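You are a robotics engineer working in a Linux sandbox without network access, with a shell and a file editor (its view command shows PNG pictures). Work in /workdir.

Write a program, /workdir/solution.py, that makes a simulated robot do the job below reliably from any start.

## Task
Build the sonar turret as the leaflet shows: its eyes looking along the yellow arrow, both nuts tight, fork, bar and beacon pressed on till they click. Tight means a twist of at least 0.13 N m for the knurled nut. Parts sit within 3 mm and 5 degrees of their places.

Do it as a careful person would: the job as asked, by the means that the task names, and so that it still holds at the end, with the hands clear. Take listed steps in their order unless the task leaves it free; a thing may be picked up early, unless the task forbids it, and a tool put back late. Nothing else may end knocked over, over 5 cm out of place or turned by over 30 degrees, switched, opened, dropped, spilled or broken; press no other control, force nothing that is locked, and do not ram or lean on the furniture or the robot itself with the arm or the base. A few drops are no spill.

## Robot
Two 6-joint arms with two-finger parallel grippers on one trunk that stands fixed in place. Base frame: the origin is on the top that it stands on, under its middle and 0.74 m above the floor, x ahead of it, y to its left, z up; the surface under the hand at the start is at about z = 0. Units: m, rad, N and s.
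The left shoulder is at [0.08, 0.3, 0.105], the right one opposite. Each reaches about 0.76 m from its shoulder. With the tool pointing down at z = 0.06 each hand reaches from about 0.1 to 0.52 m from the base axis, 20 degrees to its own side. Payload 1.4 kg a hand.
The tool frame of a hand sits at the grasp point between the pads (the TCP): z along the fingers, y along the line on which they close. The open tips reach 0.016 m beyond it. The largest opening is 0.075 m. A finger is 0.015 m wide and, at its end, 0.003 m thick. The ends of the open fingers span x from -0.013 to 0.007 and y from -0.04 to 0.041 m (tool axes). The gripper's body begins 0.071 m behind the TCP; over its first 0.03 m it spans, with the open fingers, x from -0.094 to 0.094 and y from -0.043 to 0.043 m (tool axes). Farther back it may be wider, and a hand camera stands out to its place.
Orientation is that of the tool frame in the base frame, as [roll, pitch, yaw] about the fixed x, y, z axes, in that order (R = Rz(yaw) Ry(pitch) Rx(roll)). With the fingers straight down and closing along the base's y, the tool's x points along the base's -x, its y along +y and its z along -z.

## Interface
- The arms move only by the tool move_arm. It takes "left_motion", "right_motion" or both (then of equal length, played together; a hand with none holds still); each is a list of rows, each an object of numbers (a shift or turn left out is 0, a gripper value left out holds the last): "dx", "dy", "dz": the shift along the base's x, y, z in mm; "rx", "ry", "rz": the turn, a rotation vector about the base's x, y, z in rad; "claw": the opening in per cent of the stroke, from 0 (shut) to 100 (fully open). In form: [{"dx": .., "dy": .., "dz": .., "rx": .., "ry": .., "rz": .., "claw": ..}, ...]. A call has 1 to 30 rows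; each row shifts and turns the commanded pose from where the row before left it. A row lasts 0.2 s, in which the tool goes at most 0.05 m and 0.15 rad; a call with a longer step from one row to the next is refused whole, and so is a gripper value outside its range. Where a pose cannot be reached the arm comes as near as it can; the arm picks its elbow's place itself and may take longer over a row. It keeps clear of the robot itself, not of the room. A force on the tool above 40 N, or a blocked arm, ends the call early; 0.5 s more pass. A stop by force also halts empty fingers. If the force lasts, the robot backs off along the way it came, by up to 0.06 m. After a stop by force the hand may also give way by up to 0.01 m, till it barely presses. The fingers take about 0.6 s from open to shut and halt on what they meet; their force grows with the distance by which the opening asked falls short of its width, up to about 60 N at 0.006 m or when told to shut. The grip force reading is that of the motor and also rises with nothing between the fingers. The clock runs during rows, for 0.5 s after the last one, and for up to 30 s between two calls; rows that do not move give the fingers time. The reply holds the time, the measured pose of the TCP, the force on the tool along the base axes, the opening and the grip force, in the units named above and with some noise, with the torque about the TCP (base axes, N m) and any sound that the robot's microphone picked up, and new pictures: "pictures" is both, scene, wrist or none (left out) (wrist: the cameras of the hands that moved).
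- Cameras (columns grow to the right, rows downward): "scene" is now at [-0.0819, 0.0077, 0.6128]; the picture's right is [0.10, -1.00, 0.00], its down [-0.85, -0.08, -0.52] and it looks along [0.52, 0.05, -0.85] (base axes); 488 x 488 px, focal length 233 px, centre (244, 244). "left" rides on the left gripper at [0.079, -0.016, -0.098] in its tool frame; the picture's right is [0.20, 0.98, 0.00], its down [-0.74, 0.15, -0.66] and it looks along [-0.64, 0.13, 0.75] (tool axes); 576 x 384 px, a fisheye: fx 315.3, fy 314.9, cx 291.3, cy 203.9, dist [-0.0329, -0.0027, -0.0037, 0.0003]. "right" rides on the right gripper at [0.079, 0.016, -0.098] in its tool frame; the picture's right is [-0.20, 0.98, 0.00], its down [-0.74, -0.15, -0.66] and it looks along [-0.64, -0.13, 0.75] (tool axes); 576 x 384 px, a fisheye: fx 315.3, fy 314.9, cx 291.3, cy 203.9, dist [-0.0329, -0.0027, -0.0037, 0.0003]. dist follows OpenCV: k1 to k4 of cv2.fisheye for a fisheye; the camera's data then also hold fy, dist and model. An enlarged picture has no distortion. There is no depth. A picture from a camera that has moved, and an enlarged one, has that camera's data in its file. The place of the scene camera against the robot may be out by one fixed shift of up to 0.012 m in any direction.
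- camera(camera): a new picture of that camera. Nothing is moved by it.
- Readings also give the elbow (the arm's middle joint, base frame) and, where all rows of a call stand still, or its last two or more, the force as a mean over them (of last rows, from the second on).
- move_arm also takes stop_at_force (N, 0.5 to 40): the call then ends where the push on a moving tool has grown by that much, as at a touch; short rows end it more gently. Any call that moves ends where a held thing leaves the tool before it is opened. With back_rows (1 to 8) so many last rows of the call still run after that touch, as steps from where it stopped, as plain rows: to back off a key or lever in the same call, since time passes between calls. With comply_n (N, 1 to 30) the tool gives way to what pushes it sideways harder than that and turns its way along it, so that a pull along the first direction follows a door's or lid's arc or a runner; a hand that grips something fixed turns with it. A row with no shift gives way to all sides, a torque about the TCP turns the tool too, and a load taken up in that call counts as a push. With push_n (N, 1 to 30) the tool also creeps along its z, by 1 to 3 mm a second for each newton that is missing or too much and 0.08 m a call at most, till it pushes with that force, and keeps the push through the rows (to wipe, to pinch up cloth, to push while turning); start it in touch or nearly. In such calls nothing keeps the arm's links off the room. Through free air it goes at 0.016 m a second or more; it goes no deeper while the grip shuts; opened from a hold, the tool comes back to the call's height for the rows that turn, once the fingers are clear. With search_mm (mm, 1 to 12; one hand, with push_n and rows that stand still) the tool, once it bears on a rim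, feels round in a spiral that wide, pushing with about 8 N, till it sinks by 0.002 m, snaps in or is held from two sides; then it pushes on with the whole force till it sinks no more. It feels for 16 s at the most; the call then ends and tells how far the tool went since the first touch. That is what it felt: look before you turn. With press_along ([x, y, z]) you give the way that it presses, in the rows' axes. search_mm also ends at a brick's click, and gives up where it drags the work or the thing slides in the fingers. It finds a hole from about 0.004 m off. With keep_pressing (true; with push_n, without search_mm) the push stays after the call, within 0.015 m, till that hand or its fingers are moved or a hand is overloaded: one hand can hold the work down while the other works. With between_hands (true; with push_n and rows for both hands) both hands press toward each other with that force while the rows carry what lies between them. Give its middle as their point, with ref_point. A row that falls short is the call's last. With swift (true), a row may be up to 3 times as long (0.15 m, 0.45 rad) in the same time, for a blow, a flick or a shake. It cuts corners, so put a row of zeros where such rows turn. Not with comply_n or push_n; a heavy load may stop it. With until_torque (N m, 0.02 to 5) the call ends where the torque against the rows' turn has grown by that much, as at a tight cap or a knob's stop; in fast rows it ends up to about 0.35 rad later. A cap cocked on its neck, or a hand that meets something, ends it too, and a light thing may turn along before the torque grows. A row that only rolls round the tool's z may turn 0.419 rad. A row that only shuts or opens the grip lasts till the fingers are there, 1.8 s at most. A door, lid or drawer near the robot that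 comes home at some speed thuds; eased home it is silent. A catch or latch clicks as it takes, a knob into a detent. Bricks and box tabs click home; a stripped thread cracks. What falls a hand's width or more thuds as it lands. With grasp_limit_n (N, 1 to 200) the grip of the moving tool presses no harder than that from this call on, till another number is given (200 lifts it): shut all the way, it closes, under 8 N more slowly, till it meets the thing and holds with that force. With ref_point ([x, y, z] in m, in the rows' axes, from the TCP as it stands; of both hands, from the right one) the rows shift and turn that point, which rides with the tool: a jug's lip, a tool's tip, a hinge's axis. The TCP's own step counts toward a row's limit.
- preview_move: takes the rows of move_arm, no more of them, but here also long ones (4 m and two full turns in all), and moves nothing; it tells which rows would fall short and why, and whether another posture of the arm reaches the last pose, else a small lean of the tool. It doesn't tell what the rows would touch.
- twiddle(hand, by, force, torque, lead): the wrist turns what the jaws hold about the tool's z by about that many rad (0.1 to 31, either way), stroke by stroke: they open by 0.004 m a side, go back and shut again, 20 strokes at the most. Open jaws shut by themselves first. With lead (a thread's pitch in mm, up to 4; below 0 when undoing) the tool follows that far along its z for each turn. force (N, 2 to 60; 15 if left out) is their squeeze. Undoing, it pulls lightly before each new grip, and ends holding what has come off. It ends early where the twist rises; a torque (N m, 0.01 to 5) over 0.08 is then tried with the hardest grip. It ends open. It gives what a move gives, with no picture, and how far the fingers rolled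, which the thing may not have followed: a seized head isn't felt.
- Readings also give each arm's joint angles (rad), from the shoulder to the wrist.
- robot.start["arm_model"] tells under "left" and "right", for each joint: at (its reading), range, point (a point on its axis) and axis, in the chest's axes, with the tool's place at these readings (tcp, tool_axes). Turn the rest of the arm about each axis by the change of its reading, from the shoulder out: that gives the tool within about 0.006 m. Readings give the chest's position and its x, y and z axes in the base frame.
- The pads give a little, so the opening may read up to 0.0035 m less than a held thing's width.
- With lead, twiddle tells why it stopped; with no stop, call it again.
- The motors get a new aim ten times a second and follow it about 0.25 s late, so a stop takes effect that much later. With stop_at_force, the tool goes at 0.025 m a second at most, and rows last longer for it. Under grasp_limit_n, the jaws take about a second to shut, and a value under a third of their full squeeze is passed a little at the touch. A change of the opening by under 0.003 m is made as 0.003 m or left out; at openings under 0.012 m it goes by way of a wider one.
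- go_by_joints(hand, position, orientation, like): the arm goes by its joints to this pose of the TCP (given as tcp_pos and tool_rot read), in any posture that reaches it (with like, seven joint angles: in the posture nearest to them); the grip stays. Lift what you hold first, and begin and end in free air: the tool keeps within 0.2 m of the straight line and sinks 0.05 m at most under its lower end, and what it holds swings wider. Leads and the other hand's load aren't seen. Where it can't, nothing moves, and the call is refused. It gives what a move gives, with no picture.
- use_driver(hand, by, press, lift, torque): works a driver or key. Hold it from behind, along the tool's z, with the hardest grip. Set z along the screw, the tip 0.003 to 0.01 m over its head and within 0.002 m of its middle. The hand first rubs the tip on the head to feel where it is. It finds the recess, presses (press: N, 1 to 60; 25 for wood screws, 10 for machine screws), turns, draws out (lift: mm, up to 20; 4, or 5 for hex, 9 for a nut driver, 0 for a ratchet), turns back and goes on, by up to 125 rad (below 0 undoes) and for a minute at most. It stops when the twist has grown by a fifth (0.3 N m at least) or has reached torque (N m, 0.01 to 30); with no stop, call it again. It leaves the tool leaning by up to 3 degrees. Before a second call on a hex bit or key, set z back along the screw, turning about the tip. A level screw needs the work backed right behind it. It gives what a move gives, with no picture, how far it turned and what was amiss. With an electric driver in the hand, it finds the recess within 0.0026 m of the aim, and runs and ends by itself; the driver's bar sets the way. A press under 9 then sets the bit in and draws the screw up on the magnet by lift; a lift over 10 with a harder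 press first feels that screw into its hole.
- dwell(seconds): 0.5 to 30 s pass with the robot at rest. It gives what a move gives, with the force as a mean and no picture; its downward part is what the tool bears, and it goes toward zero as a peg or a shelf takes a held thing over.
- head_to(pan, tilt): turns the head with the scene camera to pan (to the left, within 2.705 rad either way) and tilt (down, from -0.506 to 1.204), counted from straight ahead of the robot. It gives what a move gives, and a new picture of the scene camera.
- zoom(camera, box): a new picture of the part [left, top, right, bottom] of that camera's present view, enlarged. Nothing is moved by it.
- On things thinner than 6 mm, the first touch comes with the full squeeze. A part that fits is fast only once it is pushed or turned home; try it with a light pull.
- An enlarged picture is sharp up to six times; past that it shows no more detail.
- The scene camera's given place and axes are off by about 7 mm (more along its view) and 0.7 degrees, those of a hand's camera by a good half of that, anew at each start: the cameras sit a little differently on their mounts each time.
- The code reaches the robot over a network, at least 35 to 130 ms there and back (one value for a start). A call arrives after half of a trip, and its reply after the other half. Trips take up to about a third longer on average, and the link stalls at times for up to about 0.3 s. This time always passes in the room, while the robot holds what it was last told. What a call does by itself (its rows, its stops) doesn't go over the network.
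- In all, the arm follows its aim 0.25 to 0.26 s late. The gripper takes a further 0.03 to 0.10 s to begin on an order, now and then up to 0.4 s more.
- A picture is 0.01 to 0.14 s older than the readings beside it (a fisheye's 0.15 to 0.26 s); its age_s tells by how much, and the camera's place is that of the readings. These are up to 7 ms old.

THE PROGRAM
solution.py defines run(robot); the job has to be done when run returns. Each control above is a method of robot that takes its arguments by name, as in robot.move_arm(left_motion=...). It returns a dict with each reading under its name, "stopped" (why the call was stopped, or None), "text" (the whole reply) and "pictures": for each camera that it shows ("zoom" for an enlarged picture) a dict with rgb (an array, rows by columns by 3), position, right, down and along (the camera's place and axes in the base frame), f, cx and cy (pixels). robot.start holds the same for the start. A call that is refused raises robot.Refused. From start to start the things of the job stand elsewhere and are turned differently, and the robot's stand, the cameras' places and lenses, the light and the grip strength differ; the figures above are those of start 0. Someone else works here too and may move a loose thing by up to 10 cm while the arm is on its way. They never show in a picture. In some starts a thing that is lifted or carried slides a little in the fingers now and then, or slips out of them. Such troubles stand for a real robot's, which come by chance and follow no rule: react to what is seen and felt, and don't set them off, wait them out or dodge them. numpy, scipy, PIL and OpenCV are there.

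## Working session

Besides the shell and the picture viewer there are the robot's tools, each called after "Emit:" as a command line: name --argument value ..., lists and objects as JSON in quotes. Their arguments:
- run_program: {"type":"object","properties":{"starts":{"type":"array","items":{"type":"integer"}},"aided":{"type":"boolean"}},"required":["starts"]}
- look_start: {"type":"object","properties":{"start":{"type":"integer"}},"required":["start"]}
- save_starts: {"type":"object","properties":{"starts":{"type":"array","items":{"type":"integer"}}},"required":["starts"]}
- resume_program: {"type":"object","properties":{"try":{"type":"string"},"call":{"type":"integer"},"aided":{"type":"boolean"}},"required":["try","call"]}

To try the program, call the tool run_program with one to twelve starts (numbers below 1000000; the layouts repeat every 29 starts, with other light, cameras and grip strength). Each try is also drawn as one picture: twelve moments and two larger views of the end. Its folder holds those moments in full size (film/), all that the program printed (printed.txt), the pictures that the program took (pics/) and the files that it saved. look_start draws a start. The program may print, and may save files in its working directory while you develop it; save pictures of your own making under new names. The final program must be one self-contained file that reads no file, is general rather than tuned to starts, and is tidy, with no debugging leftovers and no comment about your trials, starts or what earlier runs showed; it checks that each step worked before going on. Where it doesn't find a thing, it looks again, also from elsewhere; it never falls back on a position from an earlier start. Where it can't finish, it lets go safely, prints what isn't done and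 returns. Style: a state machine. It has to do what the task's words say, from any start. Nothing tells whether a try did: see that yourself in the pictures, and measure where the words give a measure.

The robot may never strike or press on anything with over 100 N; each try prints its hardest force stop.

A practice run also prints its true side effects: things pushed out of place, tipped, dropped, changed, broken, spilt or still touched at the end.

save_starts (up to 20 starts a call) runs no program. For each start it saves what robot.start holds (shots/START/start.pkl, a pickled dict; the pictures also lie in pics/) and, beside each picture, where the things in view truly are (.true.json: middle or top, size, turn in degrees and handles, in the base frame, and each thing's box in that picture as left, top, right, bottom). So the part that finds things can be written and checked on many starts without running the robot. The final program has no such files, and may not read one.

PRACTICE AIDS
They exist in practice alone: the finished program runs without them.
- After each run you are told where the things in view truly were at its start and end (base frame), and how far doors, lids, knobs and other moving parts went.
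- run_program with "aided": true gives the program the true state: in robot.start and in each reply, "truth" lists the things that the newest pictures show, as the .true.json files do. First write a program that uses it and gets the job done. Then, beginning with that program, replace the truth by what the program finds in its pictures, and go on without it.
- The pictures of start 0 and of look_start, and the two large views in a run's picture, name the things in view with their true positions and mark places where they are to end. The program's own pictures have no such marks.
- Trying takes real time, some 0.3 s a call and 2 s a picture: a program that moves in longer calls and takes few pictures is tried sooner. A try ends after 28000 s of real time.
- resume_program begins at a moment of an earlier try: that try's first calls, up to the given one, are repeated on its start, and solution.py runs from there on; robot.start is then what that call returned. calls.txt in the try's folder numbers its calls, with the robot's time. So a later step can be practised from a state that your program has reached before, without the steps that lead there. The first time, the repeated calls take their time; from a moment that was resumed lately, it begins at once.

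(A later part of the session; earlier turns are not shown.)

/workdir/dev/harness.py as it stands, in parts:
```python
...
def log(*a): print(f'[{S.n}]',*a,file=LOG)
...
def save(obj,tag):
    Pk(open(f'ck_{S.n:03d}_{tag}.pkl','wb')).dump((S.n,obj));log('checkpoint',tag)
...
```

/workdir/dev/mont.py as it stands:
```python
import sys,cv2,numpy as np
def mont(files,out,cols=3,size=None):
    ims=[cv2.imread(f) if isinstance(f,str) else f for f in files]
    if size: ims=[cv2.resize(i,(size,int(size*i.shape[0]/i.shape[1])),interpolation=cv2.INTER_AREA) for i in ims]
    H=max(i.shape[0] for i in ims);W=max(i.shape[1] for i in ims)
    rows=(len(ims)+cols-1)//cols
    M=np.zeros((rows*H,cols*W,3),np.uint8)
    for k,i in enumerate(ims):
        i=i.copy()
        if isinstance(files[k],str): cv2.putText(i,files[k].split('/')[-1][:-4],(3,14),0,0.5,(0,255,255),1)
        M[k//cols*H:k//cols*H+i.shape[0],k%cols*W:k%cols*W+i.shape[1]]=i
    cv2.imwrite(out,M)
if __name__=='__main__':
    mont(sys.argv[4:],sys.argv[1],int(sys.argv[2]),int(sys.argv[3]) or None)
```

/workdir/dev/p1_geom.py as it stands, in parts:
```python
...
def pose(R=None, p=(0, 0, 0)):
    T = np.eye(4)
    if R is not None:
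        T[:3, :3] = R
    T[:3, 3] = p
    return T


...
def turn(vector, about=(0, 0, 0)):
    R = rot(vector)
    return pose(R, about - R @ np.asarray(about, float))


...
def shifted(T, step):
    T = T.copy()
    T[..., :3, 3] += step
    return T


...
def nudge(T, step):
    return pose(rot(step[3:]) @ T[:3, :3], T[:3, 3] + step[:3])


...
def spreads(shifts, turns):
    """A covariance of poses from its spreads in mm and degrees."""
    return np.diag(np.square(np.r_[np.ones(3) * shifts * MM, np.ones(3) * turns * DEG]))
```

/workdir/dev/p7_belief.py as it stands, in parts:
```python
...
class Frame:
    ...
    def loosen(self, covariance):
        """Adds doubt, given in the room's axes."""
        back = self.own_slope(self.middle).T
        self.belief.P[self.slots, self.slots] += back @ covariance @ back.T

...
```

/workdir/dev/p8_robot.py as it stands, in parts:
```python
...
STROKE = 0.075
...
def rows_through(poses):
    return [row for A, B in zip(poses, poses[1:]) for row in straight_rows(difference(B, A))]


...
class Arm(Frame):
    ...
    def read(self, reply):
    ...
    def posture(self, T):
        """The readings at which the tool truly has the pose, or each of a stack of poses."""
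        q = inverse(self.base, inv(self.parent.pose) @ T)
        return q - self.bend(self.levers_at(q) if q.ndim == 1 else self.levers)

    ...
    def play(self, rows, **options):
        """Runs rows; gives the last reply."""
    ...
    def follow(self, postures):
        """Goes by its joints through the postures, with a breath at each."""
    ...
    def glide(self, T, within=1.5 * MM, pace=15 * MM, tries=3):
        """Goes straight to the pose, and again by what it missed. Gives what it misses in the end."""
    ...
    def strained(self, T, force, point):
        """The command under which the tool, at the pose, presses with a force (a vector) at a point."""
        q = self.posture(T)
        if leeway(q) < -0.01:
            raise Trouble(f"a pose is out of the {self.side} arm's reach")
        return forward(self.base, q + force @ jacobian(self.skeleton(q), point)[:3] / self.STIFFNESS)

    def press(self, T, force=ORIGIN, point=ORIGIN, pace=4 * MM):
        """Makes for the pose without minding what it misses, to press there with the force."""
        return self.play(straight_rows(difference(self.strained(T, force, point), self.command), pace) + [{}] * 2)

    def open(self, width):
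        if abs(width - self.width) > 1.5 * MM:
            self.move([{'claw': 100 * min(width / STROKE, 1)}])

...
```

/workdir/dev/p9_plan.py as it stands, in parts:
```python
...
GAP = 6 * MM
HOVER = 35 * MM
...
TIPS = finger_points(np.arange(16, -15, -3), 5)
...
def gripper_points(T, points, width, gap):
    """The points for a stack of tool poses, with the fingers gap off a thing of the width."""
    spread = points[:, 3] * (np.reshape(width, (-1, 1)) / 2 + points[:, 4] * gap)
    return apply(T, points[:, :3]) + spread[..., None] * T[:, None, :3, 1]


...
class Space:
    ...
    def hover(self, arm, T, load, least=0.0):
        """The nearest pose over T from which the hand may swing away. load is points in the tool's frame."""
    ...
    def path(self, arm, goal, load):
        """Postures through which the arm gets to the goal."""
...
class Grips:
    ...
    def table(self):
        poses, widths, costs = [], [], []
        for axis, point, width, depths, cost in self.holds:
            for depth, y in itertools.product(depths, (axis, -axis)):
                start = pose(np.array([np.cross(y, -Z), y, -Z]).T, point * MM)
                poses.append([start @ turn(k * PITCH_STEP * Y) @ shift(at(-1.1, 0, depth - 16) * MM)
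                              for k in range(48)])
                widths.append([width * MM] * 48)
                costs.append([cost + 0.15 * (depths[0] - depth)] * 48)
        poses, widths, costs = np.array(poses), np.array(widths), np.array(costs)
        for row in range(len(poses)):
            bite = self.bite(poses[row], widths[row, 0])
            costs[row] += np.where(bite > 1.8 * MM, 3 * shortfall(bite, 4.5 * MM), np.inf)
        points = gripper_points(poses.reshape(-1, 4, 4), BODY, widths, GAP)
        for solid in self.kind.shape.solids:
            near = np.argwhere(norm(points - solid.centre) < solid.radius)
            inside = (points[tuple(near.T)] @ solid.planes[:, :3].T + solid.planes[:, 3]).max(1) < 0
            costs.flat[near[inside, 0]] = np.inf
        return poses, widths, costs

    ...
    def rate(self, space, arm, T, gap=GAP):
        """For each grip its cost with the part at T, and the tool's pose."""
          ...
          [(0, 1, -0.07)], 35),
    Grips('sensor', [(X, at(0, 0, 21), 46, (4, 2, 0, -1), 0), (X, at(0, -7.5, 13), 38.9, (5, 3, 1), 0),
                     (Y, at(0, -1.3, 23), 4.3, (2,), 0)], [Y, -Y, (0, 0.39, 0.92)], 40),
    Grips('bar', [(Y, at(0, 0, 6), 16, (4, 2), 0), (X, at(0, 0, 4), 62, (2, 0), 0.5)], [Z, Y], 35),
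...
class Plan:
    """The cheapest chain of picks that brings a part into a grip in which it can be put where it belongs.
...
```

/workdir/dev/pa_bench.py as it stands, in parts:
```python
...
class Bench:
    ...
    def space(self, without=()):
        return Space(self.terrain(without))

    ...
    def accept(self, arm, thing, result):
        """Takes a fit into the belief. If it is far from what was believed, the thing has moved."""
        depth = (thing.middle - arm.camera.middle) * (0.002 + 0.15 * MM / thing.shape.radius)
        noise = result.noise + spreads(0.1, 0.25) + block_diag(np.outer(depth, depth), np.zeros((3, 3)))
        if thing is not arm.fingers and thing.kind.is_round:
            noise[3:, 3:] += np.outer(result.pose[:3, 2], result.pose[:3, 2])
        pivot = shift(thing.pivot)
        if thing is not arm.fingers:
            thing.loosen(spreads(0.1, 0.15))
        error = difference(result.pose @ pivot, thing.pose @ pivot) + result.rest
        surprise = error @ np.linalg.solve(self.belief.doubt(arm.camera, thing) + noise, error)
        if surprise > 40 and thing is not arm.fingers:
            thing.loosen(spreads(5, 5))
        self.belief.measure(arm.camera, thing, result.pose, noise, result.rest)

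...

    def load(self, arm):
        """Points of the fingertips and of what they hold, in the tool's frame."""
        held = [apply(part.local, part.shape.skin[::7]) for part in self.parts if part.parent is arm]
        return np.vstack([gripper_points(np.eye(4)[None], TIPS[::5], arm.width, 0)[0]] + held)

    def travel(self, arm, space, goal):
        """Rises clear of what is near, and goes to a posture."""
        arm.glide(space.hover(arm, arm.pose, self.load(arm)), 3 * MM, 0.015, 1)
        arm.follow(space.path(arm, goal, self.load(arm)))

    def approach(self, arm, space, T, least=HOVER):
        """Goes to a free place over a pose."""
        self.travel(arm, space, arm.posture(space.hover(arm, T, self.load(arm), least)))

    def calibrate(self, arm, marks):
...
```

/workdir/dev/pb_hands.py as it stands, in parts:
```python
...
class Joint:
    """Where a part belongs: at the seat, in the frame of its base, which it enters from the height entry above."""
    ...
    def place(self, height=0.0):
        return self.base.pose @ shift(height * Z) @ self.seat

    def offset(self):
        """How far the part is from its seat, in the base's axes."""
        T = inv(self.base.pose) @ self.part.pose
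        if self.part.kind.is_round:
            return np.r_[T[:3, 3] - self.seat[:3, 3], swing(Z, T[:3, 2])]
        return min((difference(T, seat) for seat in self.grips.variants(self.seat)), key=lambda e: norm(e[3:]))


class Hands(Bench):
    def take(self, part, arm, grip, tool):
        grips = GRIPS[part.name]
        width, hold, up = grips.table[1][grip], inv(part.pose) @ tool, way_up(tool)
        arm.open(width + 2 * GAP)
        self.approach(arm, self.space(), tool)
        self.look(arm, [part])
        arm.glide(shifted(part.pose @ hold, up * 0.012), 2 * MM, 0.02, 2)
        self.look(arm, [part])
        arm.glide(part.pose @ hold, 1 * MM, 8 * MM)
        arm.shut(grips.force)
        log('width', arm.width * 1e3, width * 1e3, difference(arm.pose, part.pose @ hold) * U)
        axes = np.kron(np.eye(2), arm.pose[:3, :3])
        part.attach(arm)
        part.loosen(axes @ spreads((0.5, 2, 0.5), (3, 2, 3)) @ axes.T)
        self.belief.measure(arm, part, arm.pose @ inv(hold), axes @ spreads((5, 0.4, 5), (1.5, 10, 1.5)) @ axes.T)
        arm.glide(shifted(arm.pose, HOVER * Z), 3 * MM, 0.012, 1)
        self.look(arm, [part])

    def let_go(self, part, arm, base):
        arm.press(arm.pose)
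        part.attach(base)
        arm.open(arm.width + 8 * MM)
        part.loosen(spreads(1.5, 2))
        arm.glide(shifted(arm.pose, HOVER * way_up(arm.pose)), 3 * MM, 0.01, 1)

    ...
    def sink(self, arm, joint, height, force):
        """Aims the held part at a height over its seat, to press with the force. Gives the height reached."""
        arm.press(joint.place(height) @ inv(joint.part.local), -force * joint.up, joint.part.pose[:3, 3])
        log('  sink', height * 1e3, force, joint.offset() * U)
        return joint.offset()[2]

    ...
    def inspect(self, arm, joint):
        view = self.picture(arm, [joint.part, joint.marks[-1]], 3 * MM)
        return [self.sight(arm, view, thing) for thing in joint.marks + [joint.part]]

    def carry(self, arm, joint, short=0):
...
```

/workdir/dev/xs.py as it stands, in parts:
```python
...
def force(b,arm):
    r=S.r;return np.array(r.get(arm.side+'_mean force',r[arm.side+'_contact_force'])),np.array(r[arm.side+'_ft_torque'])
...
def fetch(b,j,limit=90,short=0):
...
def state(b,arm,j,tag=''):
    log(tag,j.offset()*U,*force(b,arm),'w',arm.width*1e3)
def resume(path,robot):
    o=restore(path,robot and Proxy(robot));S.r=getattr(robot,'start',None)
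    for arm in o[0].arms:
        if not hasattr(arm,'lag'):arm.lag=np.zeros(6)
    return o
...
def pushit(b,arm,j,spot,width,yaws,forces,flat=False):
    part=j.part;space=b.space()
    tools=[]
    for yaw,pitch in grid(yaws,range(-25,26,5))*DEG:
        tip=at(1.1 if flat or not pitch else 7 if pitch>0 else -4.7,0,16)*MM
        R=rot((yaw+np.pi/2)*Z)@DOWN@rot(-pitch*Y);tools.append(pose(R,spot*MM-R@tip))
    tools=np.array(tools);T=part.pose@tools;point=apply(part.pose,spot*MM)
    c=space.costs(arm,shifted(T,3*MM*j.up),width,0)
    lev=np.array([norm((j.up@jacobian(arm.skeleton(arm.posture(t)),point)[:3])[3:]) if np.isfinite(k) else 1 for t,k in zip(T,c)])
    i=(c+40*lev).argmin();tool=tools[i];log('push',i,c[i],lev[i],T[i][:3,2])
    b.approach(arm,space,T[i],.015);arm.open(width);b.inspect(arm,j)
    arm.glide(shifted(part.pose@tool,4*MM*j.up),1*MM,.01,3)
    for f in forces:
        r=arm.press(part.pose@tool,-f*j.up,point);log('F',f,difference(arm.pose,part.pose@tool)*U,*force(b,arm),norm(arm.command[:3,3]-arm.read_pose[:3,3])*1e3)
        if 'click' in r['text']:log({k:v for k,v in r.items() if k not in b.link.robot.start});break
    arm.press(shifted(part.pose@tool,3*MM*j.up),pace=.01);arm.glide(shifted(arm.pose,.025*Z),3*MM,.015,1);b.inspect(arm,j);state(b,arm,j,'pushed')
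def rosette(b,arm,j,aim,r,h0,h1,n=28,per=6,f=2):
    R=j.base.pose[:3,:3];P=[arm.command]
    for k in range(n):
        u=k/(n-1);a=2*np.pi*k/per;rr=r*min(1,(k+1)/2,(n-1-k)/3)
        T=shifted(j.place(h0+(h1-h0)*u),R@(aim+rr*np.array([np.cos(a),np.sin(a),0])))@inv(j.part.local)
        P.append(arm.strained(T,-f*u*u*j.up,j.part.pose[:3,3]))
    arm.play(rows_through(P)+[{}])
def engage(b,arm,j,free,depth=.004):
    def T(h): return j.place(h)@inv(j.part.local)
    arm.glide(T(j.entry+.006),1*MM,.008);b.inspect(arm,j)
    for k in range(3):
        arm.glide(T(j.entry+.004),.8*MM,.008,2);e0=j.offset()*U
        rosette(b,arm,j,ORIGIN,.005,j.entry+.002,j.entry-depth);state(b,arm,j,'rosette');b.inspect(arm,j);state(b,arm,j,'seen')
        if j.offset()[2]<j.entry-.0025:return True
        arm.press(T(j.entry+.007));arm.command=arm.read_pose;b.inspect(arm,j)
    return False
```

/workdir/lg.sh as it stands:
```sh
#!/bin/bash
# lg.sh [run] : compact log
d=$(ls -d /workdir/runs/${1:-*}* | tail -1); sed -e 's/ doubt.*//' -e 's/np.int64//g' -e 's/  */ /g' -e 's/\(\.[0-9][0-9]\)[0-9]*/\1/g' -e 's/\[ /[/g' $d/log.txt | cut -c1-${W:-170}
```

```bash
cd /workdir/dev; cat > t2.py <<'E'
import sys
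from xs import *
b,j=resume('/workdir/runs/040_start0/ck_*forkpushed.pkl',None)
foot,servo,plate,n1,n2,fork,sensor,bar,beacon=b.parts
j=Joint(sensor,fork,at(0,0,13.8),28,[servo,fork])
if (j.place()[:3,1]@foot.pose[:3,1])<0:j.seat=j.seat@turn(np.pi*Z)
g=j.grips;space=b.space([sensor]);arm=b.left
c,tools=g.rate(space,arm,j.place(.018),GAP/2)
p=Plan(g,space,{arm:c},sensor.pose)
print(sensor.pose)
def show(t,c,k=2):
    print(t)
    for r in range(len(c)):print('  %2d'%r,''.join('.' if not np.isfinite(v) else str(min(9,int(v*k))) for v in np.roll(c[r],24)))
show('goal',c+g.table[2]);show('first',p.first[arm][0]+g.table[2]);show('onward',p.onward[arm],.5)
print([(round(c,1),T[:3,3].round(2),T[2,:3].round(1)) for c,T in sorted(p.stops,key=lambda s:s[0])[:6]])
E
OMP_NUM_THREADS=1 python t2.py
```

```text
[[-0.97 -0.04  0.24  0.21]
 [ 0.24 -0.07  0.97  0.05]
 [-0.02  1.    0.08  0.02]
 [ 0.    0.    0.    1.  ]]
goal
   0 ................................................
   1 ....................4411........................
   2 ................................................
   3 ..................500001........................
   4 ................................................
   5 ................32111112........................
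   6 ................................................
   7 ...............543221112........................
   8 ................................................
   9 ................................................
  10 ................................................
  11 ................................................
  12 ................................................
  13 ..............75533.............................
  14 ........................43......................
  15 .......................44.......................
first
   0 ................................................
   1 ................................................
   2 ................................................
   3 ................................................
   4 ................................................
   5 .......................................9........
   6 ................................................
   7 ................................................
   8 ................................................
   9 ................................................
  10 ................................................
  11 ................................................
  12 ................................................
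  13 ................................................
  14 ................................................
  15 ................................................
onward
   0 ...665555444433332222222222233..................
   1 ..................32110022222222223444444457....
   2 ...655555444433322222222222233...4333334........
   3 .........4333334..10000022222222223444444455....
   4 ...65555545543333222222222223343334..433344.....
   5 ......44333443330000000022222222223..5444455....
   6 ...6555556...433322222222222333334....433346....
   7 .....44344...430000000002222222223....544455....
   8 ..................................43334.........
   9 ..........43334.................................
  10 ...........................433333333333334......
  11 .......43333333334..............................
  12 ........................32223333333333333345....
  13 ...54333333333100004............................
  14 .....................3220023....................
  15 .....................3200223....................
[(np.float64(4.5), array([0.35, 0.37, 0.  ]), array([0. , 0.4, 0.9])), (np.float64(4.5), array([0.39, 0.23, 0.01]), array([0. , 0.4, 0.9])), (np.float64(4.5), array([0.38, 0.22, 0.01]), array([0. , 0.4, 0.9])), (np.float64(4.5), array([0.34, 0.37, 0.  ]), array([0. , 0.4, 0.9])), (np.float64(4.6), array([0.3 , 0.32, 0.  ]), array([0. , 0.4, 0.9])), (np.float64(4.6), array([0.3 , 0.31, 0.  ]), array([0. , 0.4, 0.9]))]
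```

```bash
cd /workdir
python - <<'E'
s=open('dev/p9_plan.py').read()
s=s.replace("""                start = pose(np.array([np.cross(y, -Z), y, -Z]).T, point * MM)
""","""                z = Y if axis is Z else -Z
                start = pose(np.array([np.cross(y, z), y, z]).T, point * MM)
""")
s=s.replace("""(Y, at(0, -1.3, 23), 4.3, (2,), 0)]""","""(Z, at(0, 0, 13.5), 27, (4, 2), 0)]""")
s=s.replace("38.9, (5, 3, 1), 0)","38.9, (3, 1), 0)")
open('dev/p9_plan.py','w').write(s)
s=open('dev/pa_bench.py').read()
s=s.replace('''    def travel(self, arm, space, goal):
        """Rises clear of what is near, and goes to a posture."""
        arm.glide(space.hover(arm, arm.pose, self.load(arm)), 3 * MM, 0.015, 1)
        arm.follow(space.path(arm, goal, self.load(arm)))

    def approach(self, arm, space, T, least=HOVER):
        """Goes to a free place over a pose."""
        self.travel(arm, space, arm.posture(space.hover(arm, T, self.load(arm), least)))
''','''    def rise(self, arm, space, least=0.0):
        """Goes up till it is clear of what is near."""
        arm.glide(space.hover(arm, arm.pose, self.load(arm), least), 3 * MM, 0.012, 1)

    def travel(self, arm, space, goal):
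        self.rise(arm, space)
        arm.follow(space.path(arm, goal, self.load(arm)))

    def approach(self, arm, space, T, least=HOVER, opening=None):
        """Goes to a free place over a pose."""
        if opening is not None:
            self.rise(arm, space, 0.0)
            arm.open(opening)
        self.travel(arm, space, arm.posture(space.hover(arm, T, self.load(arm), least)))
''')
s=s.replace("""        return np.vstack([gripper_points(np.eye(4)[None], TIPS[::5], arm.width, 0)[0]] + held)""",
"""        widths = [arm.width] if held or not sweep else np.linspace(0, STROKE, 6)
        return np.vstack([*gripper_points(np.array([np.eye(4)] * len(widths)), TIPS[::5], widths, 0), *held])""")
s=s.replace("def load(self, arm):","def load(self, arm, sweep=False):").replace("self.load(arm), least), 3 * MM, 0.012, 1)","self.load(arm, True), least), 3 * MM, 0.012, 1)")
open('dev/pa_bench.py','w').write(s)
s=open('dev/pb_hands.py').read()
s=s.replace("""        arm.open(width + 2 * GAP)
        self.approach(arm, self.space(), tool)""","""        self.approach(arm, self.space(), tool, opening=width + 2 * GAP)""")
open('dev/pb_hands.py','w').write(s)
s=open('dev/xs.py').read()
s=s.replace("b.approach(arm,space,T[i],.015);arm.open(width)","b.approach(arm,space,T[i],.015,width)").replace("if 'click' in r['text']","if 'heard' in r['text']")
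open('dev/xs.py','w').write(s)
E
```

```text
(no output)
```

Emit:
resume_program --try "035_start0" --call 416

```text
start 0: the program ran to its end; ended at 827 s after 92 calls; force stops 0; side effects: st sonar is still touched; picture: runs/041_start0/film.png
truly, at the start (base frame, m): turret foot middle [0.309, 0.108, 0.041], turned -135.0 degrees; blue pan servo middle [0.407, 0.284, 0.034], turned -52.0 degrees; clamp plate middle [0.458, 0.186, 0.025], turned -135.0 degrees; sonar sensor middle [0.219, 0.067, 0.019], turned 166.0 degrees; knurled nut middle [0.53, 0.24, 0.017], turned 31.0 degrees; knurled nut middle [0.447, 0.11, 0.017], turned 5.0 degrees; sensor fork middle [0.277, 0.212, 0.016], turned -152.0 degrees; top bar middle [0.267, -0.132, 0.019], turned -144.0 degrees; red beacon middle [0.198, 0.228, 0.009], turned -177.0 degrees; turret parts board middle [0.341, 0.077, 0.013], turned -135.0 degrees; leaflet middle [0.504, -0.087, 0.133], turned -135.0 degrees; teal club t-shirt middle [0.695, 0.439, 0.043], its own corners (two of the hem, then the upper outer ends) [[0.779, 0.532, 0.009], [0.692, 0.413, 0.002], [0.69, 0.582, 0.003], [0.797, 0.453, 0.001]], the middle of its top edge [0.583, 0.367, 0.011], 13% lying open
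truly, at the end (base frame, m): turret foot middle [0.31, 0.11, 0.041], turned -136.0 degrees; blue pan servo middle [0.317, 0.117, 0.049], turned -135.0 degrees; clamp plate middle [0.318, 0.117, 0.057], turned -136.0 degrees; sonar sensor middle [0.304, 0.113, 0.129], turned -136.0 degrees; knurled nut middle [0.346, 0.145, 0.065], turned 10.0 degrees; knurled nut middle [0.447, 0.11, 0.017], turned 5.0 degrees; sensor fork middle [0.31, 0.11, 0.089], turned 45.0 degrees; top bar middle [0.267, -0.131, 0.019], turned -144.0 degrees; red beacon middle [0.198, 0.228, 0.009], turned -177.0 degrees; turret parts board middle [0.341, 0.077, 0.013], turned -135.0 degrees; leaflet middle [0.504, -0.087, 0.133], turned -135.0 degrees
```

```bash
cd /workdir; W=200 ./lg.sh | grep -v 'see foot\|see servo' | tail -n +8
```

```text
[430] see fork 0.84 e [-0.67 0.19 0.31 0.18 -0.03 0.03]
[434] F 3 [-1.56 1.06 0.99 0.26 0.13 0.14] [0.98 -1.15 4.05] [0.02 0.02 -0.02] 6.75
[435] F 6 [-1.66 0.96 0.51 0.19 0.22 0.06] [-0.75 0.21 6.01] [0. 0.04 -0.01] 12.30
[436] F 9 [-1.88 1.07 0.1 0.01 0.09 0.06] [1.18 -1.64 10.15] [0.05 0.08 0. ] 17.97
[437] F 12 [-1.98 0.97 -0.27 0.12 0.31 -0.08] [-1.24 0.43 11.14] [0.04 0.02 0. ] 23.71
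[438] F 16 [-2.38 0.57 -0.65 0.05 0.4 -0.1 ] [-0.63 0.3 14.46] [0.05 0.08 0. ] 31.45
[439] move_arm {} None ['heard: snap']
[439] F 20 [-2.48 1.07 -2.04 0.14 0.47 -0.1 ] [-0.89 0.02 18.08] [0.07 0.04 0.05] 38.11
[439] {'left_mean force': [-0.89, 0.02, 18.08], 'right_mean force': [-0.11, 0.01, -0.36], "left joints allow a turn about the tool's z of": [1.92, -2.44], 'heard': 'snap'}
[442] see fork 0.81 e [-0.14 0.17 -0.55 -0.04 0.16 -0.15]
[442] pushed [0.34 -1.02 1.43 0.43 -0.01 -0.22] [2.5 -2.6 1.4] [0.03 0.02 0.02] w 12.20
[442] checkpoint forkpushed
[442] plan sensor 9.94 left ((12), (19)) direct inf t 1.4 tool z [0.62 -0.09 -0.78]
[446] see sensor 0.84 e [0.7 -2.46 1.55 -5.08 2.75 -1.2 ]
[449] see sensor 0.90 e [-0.29 -1.84 0.75 -0.32 -0.08 -0.15]
[453] width 25.7 27.0 [0.15 1.04 -0.93 0.05 0.17 0.05]
[455] see sensor 0.88 e [0.54 -0.33 0.75 0.1 0.05 -0.45]
[455] set down 9.48 [349.5 366. 12.7] [-1. 0. 0.]
[458] down [0.06 -0.01 -1.39 0.18 -0.13 0.03]
[462] see sensor 0.90 e [-0.57 0.79 -1.1 0.21 0.41 0.57]
[462] plan sensor 5.05 left ((1), (6)) direct inf t 1.2 tool z [0.7 0.01 -0.71]
[465] see sensor 0.92 e [-0.97 -0.3 -0.93 0.1 0.37 0.48]
[467] see sensor 0.95 e [0.34 -0.94 -0.6 -0.03 -0.11 -0.12]
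[469] width 45.19 46.0 [0.66 -0.28 0.49 -0.01 -0.01 -0.07]
[471] see sensor 0.92 e [0.23 -0.16 -0.04 0.04 -0.18 0.07]
[471] set down 4.81 [292.8 322.31 0.31] [-0.2 -0.34 0.92]
[474] down [-0.22 0.03 0.71 -0.1 0.1 0.07]
[478] see sensor 0.87 e [-1.22 -0.59 0.19 -0.1 0.83 -0.4 ]
[478] plan sensor 0.71 left ((3), (46)) direct 0.03 t 0.1 tool z [0.3 0.53 -0.79]
[481] see sensor 0.91 e [0.67 0.49 -0.55 0.26 -0.53 0.1 ]
[483] see sensor 0.86 e [0.31 -0.88 -0.15 0.34 -0.21 -0.04]
[485] width 45.19 46.0 [-0.48 0.3 -1.13 0.24 -0.61 0.01]
[487] see sensor 0.80 e [-0.08 -0.17 0.35 0.04 0.08 -0.01]
[487] goal cost 0.33
[489] see fork 0.84 e [0.13 -0.34 -0.49 0.19 0.19 -0.01]
[489] checkpoint sensorover
[491] see fork 0.83 e [-0.04 -0.23 -0.3 0.04 0. -0.06]
[491] see sensor 0.79 e [0.06 -0.07 -0.21 -0.12 -0.13 0.03]
[493] rosette [-2.6 1.88 26.68 -0.41 0.91 -0.37] [0.1 0.6 2.6] [-0.1 0.11 -0.01] w 45.19
[494] see fork 0.84 e [0.22 -0.06 -0.32 0.18 -0.25 0.24]
[494] see sensor 0.80 e [0.03 0. -0. -0.03 -0.12 0.1 ]
[494] seen [-2.51 1.51 26.94 -0.52 1.01 -0.49] [0.1 0.6 2.6] [-0.1 0.11 -0.01] w 45.19
[496] see fork 0.83 e [0.04 0.1 0.1 -0.02 0.03 -0.02]
[496] see sensor 0.78 e [0.01 -0.03 -0.05 -0.04 -0.04 -0.01]
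[499] rosette [-2.24 1.49 26.87 -0.24 0.4 -0.24] [-0.9 1.4 2.8] [-0.08 0.08 0.01] w 45.19
[500] see fork 0.83 e [0.31 -0.22 -0.41 0.26 -0.03 0.32]
[500] see sensor 0.78 e [0.02 -0.02 -0.04 0.01 -0.04 0.06]
[500] seen [-2.47 1.37 27.07 -0.4 0.52 -0.48] [-0.9 1.4 2.8] [-0.08 0.08 0.01] w 45.19
[502] see fork 0.83 e [0.12 0.07 -0.04 -0.12 0.03 -0.05]
[502] see sensor 0.79 e [0.02 -0.03 -0.02 -0. -0.01 0.01]
[505] rosette [-2.14 2.11 27.04 -0.52 0.66 -0.22] [-1. -0.5 2.2] [-0.04 0.02 -0.03] w 45.19
[506] see fork 0.84 e [-0. -0.03 -0.11 0.05 -0.15 -0.05]
[506] see sensor 0.78 e [0.02 0.02 0.03 -0. -0.02 0.03]
[506] seen [-2.48 1.8 27.17 -0.55 0.82 -0.19] [-1. -0.5 2.2] [-0.04 0.02 -0.03] w 45.19
[508] see fork 0.83 e [0.09 0.08 0. -0.13 0.12 -0.05]
[508] see sensor 0.78 e [-0. -0. -0. -0.01 -0.02 -0. ]
[508] Traceback (most recent call last):
 File "solution.py", line 15, in run
 assert engage(b,arm,j,0);b.sink(arm,j,.01,1);b.inspect(arm,j);state(b,arm,j,'in');b.let_go(sensor,arm,fork)
 ~~~~~~^^^^^^^^^^^
AssertionError
```

```bash
cd /workdir; ls runs/041_start0/pics | grep png | tail -4; python dev/mont.py pics/m.png 3 576 $(ls runs/041_start0/pics/*.png | tail -2) runs/041_start0/fits/506*sensor*
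```

```text
558_zoom.png
560_zoom.png
564_zoom.png
566_zoom.png
```

View /workdir/pics/m.png

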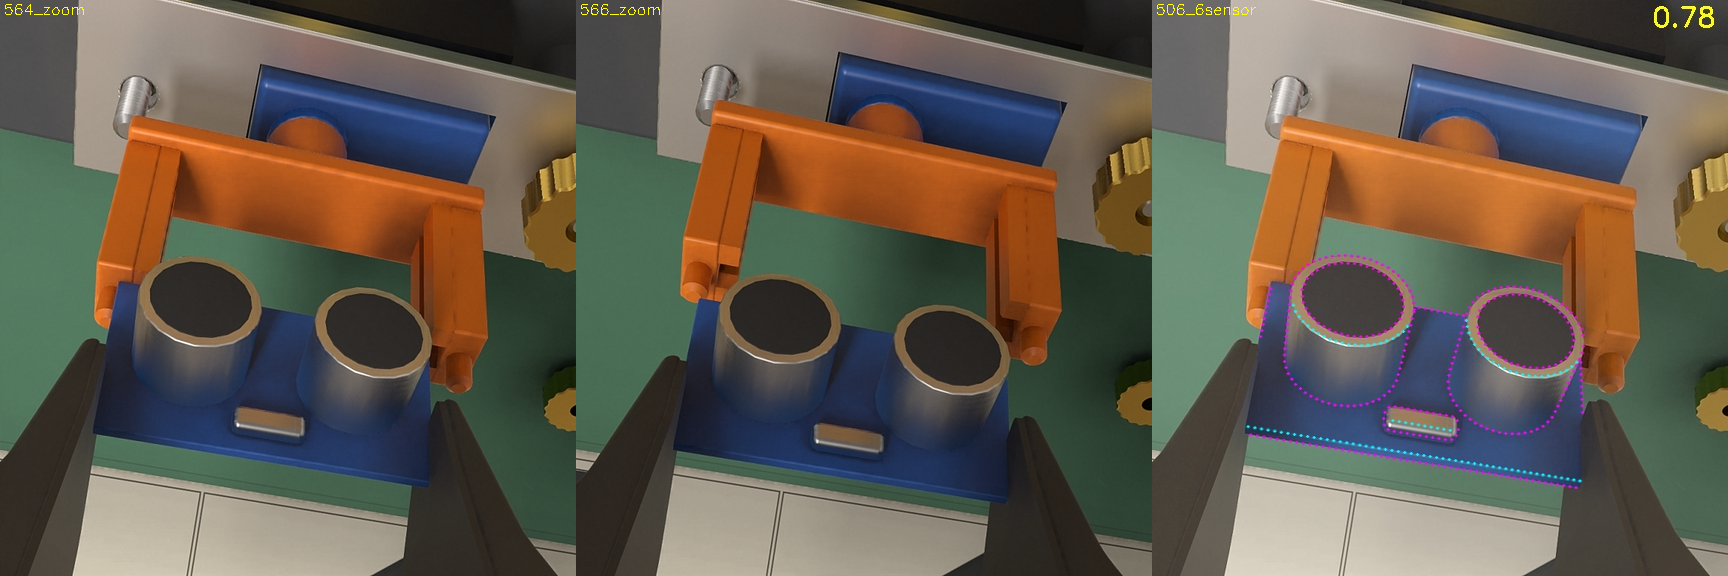

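```bash
cd /workdir; cat >> dev/xs.py <<'E'
def sweep(b,arm,j,fn,n=28):
    """fn(k,u) -> (x,y,h mm; rx,ry,rz deg; force) in the base's axes"""
    R=j.base.pose[:3,:3];P=[arm.command]
    for k in range(n):
        x,y,h,rx,ry,rz,f=fn(k,k/(n-1))
        T=nudge(j.place(j.entry+h*MM),np.r_[R@at(x,y)*MM,R@at(rx,ry,rz)*DEG])@inv(j.part.local)
        P.append(arm.strained(T,-f*j.up,j.part.pose[:3,3]))
    arm.play(rows_through(P)+[{}])
E
cat > solution.py <<'E'
import os;os.environ['OMP_NUM_THREADS']='1';os.environ['OPENBLAS_NUM_THREADS']='1'
import sys;sys.path.insert(0,'/workdir/dev')
from xs import *
def run(robot):
  try:
    b,j=resume('/workdir/runs/041_start0/ck_*_sensorover.pkl',robot);arm=b.left;arm.command=arm.read_pose
    foot,servo,plate,n1,n2,fork,sensor,bar,beacon=b.parts
    b.inspect(arm,j)
    R=j.base.pose[:3,:3]
    def T(h,aim,ry=0): return nudge(j.place(h),np.r_[R@aim*MM,R@Y*ry*DEG])@inv(j.part.local)
    s=lambda k,p:np.sin(2*np.pi*k/p);fade=lambda k:min(1,(27-k)/3)
    arm.glide(T(j.entry+.009,ORIGIN),.7*MM,.008);b.inspect(arm,j)
    for aim in [(0,0),(.8,0),(0,1),(-.8,0),(0,-1),(.6,-.6)]:
        ax,ay=aim;aim=at(*aim)
        for mode in 'ACE':
            arm.glide(T(j.entry+.004,aim-X*(mode=='E'),4*(mode=='E')),.5*MM,.008,3);e0=j.offset()*U
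            if mode=='A':sweep(b,arm,j,lambda k,u:(ax,ay+4*s(k,6)*fade(k),1-5*u,0,0,s(k,10)*fade(k),1.5*u*u))
            if mode=='C':sweep(b,arm,j,lambda k,u:(ax+2.5*s(k,13)*fade(k),ay+5*s(k,5)*fade(k),.5-4*u,0,0,s(k,8)*fade(k),1.*u*u))
            if mode=='E':
                sweep(b,arm,j,lambda k,u:(ax-1,ay+4*s(k,6)*fade(k),2.5-5*u,0,4,0,.7*u*u));log('   half',j.offset()*U)
                sweep(b,arm,j,lambda k,u:(ax+5*min(1,2*u)*fade(k),ay+2*s(k,6)*fade(k),-2.5-3*u,0,4-3*u,2*s(k,9)*fade(k),1))
            log('T',mode,aim[:2],e0[:3],j.offset()*U,force(b,arm)[0][2])
            arm.press(T(j.entry+.008,aim));arm.command=arm.read_pose
        b.inspect(arm,j)
  except Exception as e:
    import traceback;log(traceback.format_exc()[-600:])
E
```

```text
(no output)
```

Emit:
resume_program --try "041_start0" --call 489

```text
start 0: the program ran to its end; ended at 1034 s after 104 calls; force stops 0; side effects: st sonar is still touched; picture: runs/042_start0/film.png
truly, at the start (base frame, m): turret foot middle [0.309, 0.108, 0.041], turned -135.0 degrees; blue pan servo middle [0.407, 0.284, 0.034], turned -52.0 degrees; clamp plate middle [0.458, 0.186, 0.025], turned -135.0 degrees; sonar sensor middle [0.219, 0.067, 0.019], turned 166.0 degrees; knurled nut middle [0.53, 0.24, 0.017], turned 31.0 degrees; knurled nut middle [0.447, 0.11, 0.017], turned 5.0 degrees; sensor fork middle [0.277, 0.212, 0.016], turned -152.0 degrees; top bar middle [0.267, -0.132, 0.019], turned -144.0 degrees; red beacon middle [0.198, 0.228, 0.009], turned -177.0 degrees; turret parts board middle [0.341, 0.077, 0.013], turned -135.0 degrees; leaflet middle [0.504, -0.087, 0.133], turned -135.0 degrees; teal club t-shirt middle [0.695, 0.439, 0.043],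 its own corners (two of the hem, then the upper outer ends) [[0.779, 0.532, 0.009], [0.692, 0.413, 0.002], [0.69, 0.582, 0.003], [0.797, 0.453, 0.001]], the middle of its top edge [0.583, 0.367, 0.011], 13% lying open
truly, at the end (base frame, m): turret foot middle [0.31, 0.11, 0.041], turned -136.0 degrees; blue pan servo middle [0.317, 0.117, 0.049], turned -136.0 degrees; clamp plate middle [0.318, 0.117, 0.057], turned -136.0 degrees; sonar sensor middle [0.308, 0.113, 0.129], turned -135.0 degrees; knurled nut middle [0.346, 0.145, 0.065], turned 10.0 degrees; knurled nut middle [0.447, 0.11, 0.017], turned 5.0 degrees; sensor fork middle [0.31, 0.11, 0.089], turned 44.0 degrees; top bar middle [0.267, -0.131, 0.019], turned -144.0 degrees; red beacon middle [0.198, 0.228, 0.009], turned -177.0 degrees; turret parts board middle [0.341, 0.077, 0.013], turned -135.0 degrees; leaflet middle [0.504, -0.087, 0.133], turned -135.0 degrees
```

```bash
cd /workdir; W=200 ./lg.sh | grep -v 'see foot\|see servo'
```

```text
[490] see fork 0.81 e [-0.04 -0.89 0.81 0.04 0.07 0.01]
[490] see sensor 0.82 e [0.7 -0.87 -2.05 -0.84 -0.54 0.39]
[492] see fork 0.82 e [-0.02 0.19 -0.71 -0.08 -0.08 -0.2 ]
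[492] see sensor 0.80 e [0.67 -0.65 -1.26 -0.38 -0.24 0.16]
[496] T A [0. 0.] [-0.24 0.82 31.06] [-0.86 -0.63 27.79 -0.7 0.07 -0.08] 2.3
[501] T C [0. 0.] [-0.45 -0.15 32.34] [0.59 1.32 22.46 0.41 -0.07 0.44] -1.1
[506] half [-0.49 0.52 26.37 -0.34 4.2 -0.17]
[507] T E [0. 0.] [-1.26 0.55 31.85] [-0.78 0.45 26.83 -0.35 1.69 -0.59] 4.2
[509] see fork 0.82 e [0.03 0.39 -0.04 -0.05 -0.01 -0.13]
[509] see sensor 0.82 e [0.54 -0.47 -0.78 -0.21 -0.18 0.13]
[512] T A [0.8 0. ] [0.6 0.12 31.89] [0.59 1.56 21.72 0.02 0.05 -0.13] 0.6
[517] T C [0.8 0. ] [1.16 -0.43 32.77] [1.31 1.42 21.87 0.83 -0.18 0.58] 1.1
[522] half [0.1 0.32 26.04 -0.11 4.12 0.21]
[523] T E [0.8 0. ] [-0.27 -0.09 32.12] [0.27 0.83 18.24 0.82 1.69 -0.3 ] 0.3
[525] see fork 0.82 e [0.54 -0.27 0.15 -0.11 -0.08 0.12]
[525] see sensor 0.80 e [0.5 -0.48 -0.75 -0.28 -0.24 0.08]
[529] T A [0. 1.] [0.32 1.57 31.43] [-1.47 0.53 27.46 -0.46 -0.16 0.27] 2.5
[534] T C [0. 1.] [-0.1 1.58 31.48] [0.59 -0.92 27.46 -0.29 -0.43 0.07] 1.0
[539] half [-1.17 1.38 23.57 0.02 4.09 0.28]
[540] T E [0. 1.] [-1.66 0.87 31.47] [0.41 1.44 20.94 0.17 1.44 0.28] -0.6
[542] see fork 0.84 e [-0.21 0.34 -0.11 -0.05 -0.1 -0.1 ]
[542] see sensor 0.79 e [0.45 -0.37 -0.55 -0.24 -0.21 0.05]
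[546] T A [-0.8 0. ] [-0.92 -0.75 32.95] [-1.27 -0.98 27.57 -0.47 -0.08 0.15] 3.0
[551] T C [-0.8 0. ] [-0.77 -0.72 32.58] [-1.12 -1.06 27.71 -0.47 -0.3 0.19] 2.9
[556] half [0.69 -1.81 28.77 -0.71 3.52 0.37]
[557] T E [-0.8 0. ] [-1.04 0.65 31.54] [2.59 -2.8 27.57 -0.79 0.42 0.04] 5.3
[559] see fork 0.83 e [-0.1 0.17 -0.07 0.02 0.05 0.04]
[559] see sensor 0.80 e [0.38 -0.34 -0.49 -0.12 -0.16 0.06]
[563] T A [0. -1.] [-0.23 -0.58 31.16] [-0.48 -1.05 27.55 -0.46 0.12 -0.15] 3.5
[568] T C [0. -1.] [-0.18 -0.63 31.62] [0.43 1.02 22.82 0.78 -0.08 -0.24] -1.5
[573] half [-1.58 -0.62 26.16 -0.01 4.07 0.5 ]
[574] T E [0. -1.] [-1.17 -0.59 30.61] [-1.17 -0.76 26.54 -0.17 1.6 -0.07] 4.5
[576] see fork 0.82 e [0.03 0.08 -0.1 0.07 0.03 0.13]
[576] see sensor 0.80 e [0.33 -0.25 -0.39 -0.06 -0.1 0.03]
[580] T A [0.6 -0.6] [0.3 -0.05 30.73] [0.27 0.56 22.86 0.4 0.19 0.27] -1.5
[585] T C [0.6 -0.6] [0.63 -0.55 31.22] [0.04 0.52 23.48 0.18 -0.28 0. ] 0.5
[590] half [-0.27 -0.26 24.68 -0.15 3.85 0.25]
[591] T E [0.6 -0.6] [-0.74 0.02 31.76] [-0.42 0.14 20.46 0.35 1.28 0.05] 0.6
[593] see fork 0.82 e [-0.18 0.07 0.1 0.07 -0.01 -0.14]
[593] see sensor 0.81 e [0.3 -0.23 -0.35 -0.05 -0.06 0.02]
```

```bash
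cd /workdir
python - <<'E'
s=open('dev/pa_bench.py').read()
s=s.replace("""        if surprise > 40 and thing is not arm.fingers:
            thing.loosen(spreads(5, 5))
""","""        if surprise > 12 and thing is not arm.fingers:
            thing.loosen(spreads(5, 5) if surprise > 40 else np.outer(error, error) + spreads(0.5, 0.5))
""")
s=s.replace("""        arm.follow(space.path(arm, goal, self.load(arm)))
""","""        arm.follow(space.path(arm, goal, self.load(arm)))
        for part in self.parts:
            if part.parent is arm:
                part.loosen(spreads(0.7, 1))
""")
open('dev/pa_bench.py','w').write(s)
s=open('dev/xs.py').read()
a=s.index("def engage(");b=s.index("def sweep(")
s=s[:a]+'''def engage(b,arm,j,slot=False):
    def T(h,aim=ORIGIN): return shifted(j.place(h),j.base.pose[:3,:3]@aim*MM)@inv(j.part.local)
    s=lambda k,p:np.sin(2*np.pi*k/p);fade=lambda k:min(1,(27-k)/3)
    arm.glide(T(j.entry+.009),1*MM,.008);b.inspect(arm,j)
    for ax in(0,.8,-.8,0,.5,-.5):
        arm.glide(T(j.entry+.004,X*ax),.7*MM,.008,2)
        if slot:sweep(b,arm,j,lambda k,u:(ax+3*s(k,13)*fade(k),5*s(k,5)*fade(k),.5-4*u,0,0,s(k,8)*fade(k),1.*u*u))
        else:rosette(b,arm,j,X*ax*MM,.005,j.entry+.002,j.entry-.004)
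        b.inspect(arm,j);state(b,arm,j,'seen')
        if j.offset()[2]<j.entry-.0025:return True
        arm.press(T(j.entry+.008));arm.command=arm.read_pose;b.inspect(arm,j)
    return False
'''+s[b:]
open('dev/xs.py','w').write(s)
E
cat > solution.py <<'E'
import os;os.environ['OMP_NUM_THREADS']='1';os.environ['OPENBLAS_NUM_THREADS']='1'
import sys;sys.path.insert(0,'/workdir/dev')
from xs import *
def run(robot):
  try:
    b,j=resume('/workdir/runs/041_start0/ck_*_sensorover.pkl',robot);arm=b.left;arm.command=arm.read_pose
    foot,servo,plate,n1,n2,fork,sensor,bar,beacon=b.parts
    sensor.loosen(spreads(3,3));b.inspect(arm,j)
    assert engage(b,arm,j,True);b.sink(arm,j,.017,1);b.inspect(arm,j);state(b,arm,j,'in');b.let_go(sensor,arm,fork)
    sensor.put(fork,j.place(),spreads((.5,.5,5),1));b.inspect(arm,j);state(b,arm,j,'dropped');save((b,j),'sensor')
    j=Joint(bar,fork,at(0,0,41.8),5.6,[sensor,fork])
    arm=fetch(b,j);b.carry(arm,j);save((b,j),'barover')
    assert engage(b,arm,j);b.sink(arm,j,0,3);b.inspect(arm,j);state(b,arm,j,'in');b.let_go(bar,arm,fork)
    pushit(b,arm,j,at(0,0,8),.026,(90,270),(3,6,9,12,16,20,25,30))
    j=Joint(beacon,bar,at(0,0,10.4),5.6,[fork,bar])
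    arm=fetch(b,j);b.carry(arm,j);save((b,j),'beaconover')
    assert engage(b,arm,j);b.sink(arm,j,0,3);b.inspect(arm,j);state(b,arm,j,'in');b.let_go(beacon,arm,bar)
    pushit(b,arm,j,at(0,0,30.8),.002,range(0,360,30),(3,6,9,12,16,20,25,30),True)
  except Exception as e:
    import traceback;log(traceback.format_exc()[-600:])
E
sed -i 's/R=rot((yaw+np.pi\/2)\*Z)@DOWN/R=rot(yaw*Z)@DOWN/' dev/xs.py; grep -n "R=rot(yaw" dev/xs.py
```

```text
45:        R=rot(yaw*Z)@DOWN@rot(-pitch*Y);tools.append(pose(R,spot*MM-R@tip))
```

Emit:
resume_program --try "041_start0" --call 489

```text
start 0: the program ran to its end; ended at 923 s after 91 calls; force stops 0; side effects: none; picture: runs/043_start0/film.png
truly, at the start (base frame, m): turret foot middle [0.309, 0.108, 0.041], turned -135.0 degrees; blue pan servo middle [0.407, 0.284, 0.034], turned -52.0 degrees; clamp plate middle [0.458, 0.186, 0.025], turned -135.0 degrees; sonar sensor middle [0.219, 0.067, 0.019], turned 166.0 degrees; knurled nut middle [0.53, 0.24, 0.017], turned 31.0 degrees; knurled nut middle [0.447, 0.11, 0.017], turned 5.0 degrees; sensor fork middle [0.277, 0.212, 0.016], turned -152.0 degrees; top bar middle [0.267, -0.132, 0.019], turned -144.0 degrees; red beacon middle [0.198, 0.228, 0.009], turned -177.0 degrees; turret parts board middle [0.341, 0.077, 0.013], turned -135.0 degrees; leaflet middle [0.504, -0.087, 0.133], turned -135.0 degrees; teal club t-shirt middle [0.695, 0.439, 0.043], its own corners (two of the hem, then the upper outer ends) [[0.779, 0.532, 0.009], [0.692, 0.413, 0.002], [0.69, 0.582, 0.003], [0.797, 0.453, 0.001]], the middle of its top edge [0.583, 0.367, 0.011], 13% lying open
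truly, at the end (base frame, m): turret foot middle [0.31, 0.11, 0.041], turned -136.0 degrees; blue pan servo middle [0.317, 0.117, 0.049], turned -136.0 degrees; clamp plate middle [0.318, 0.117, 0.057], turned -136.0 degrees; sonar sensor middle [0.307, 0.114, 0.093], turned -136.0 degrees; knurled nut middle [0.346, 0.145, 0.065], turned 10.0 degrees; knurled nut middle [0.447, 0.11, 0.017], turned 5.0 degrees; sensor fork middle [0.31, 0.11, 0.089], turned 44.0 degrees; top bar middle [0.31, 0.11, 0.116], turned 44.0 degrees; red beacon middle [0.31, 0.11, 0.133], turned -52.0 degrees; turret parts board middle [0.341, 0.077, 0.013], turned -135.0 degrees; leaflet middle [0.504, -0.087, 0.133], turned -135.0 degrees
```

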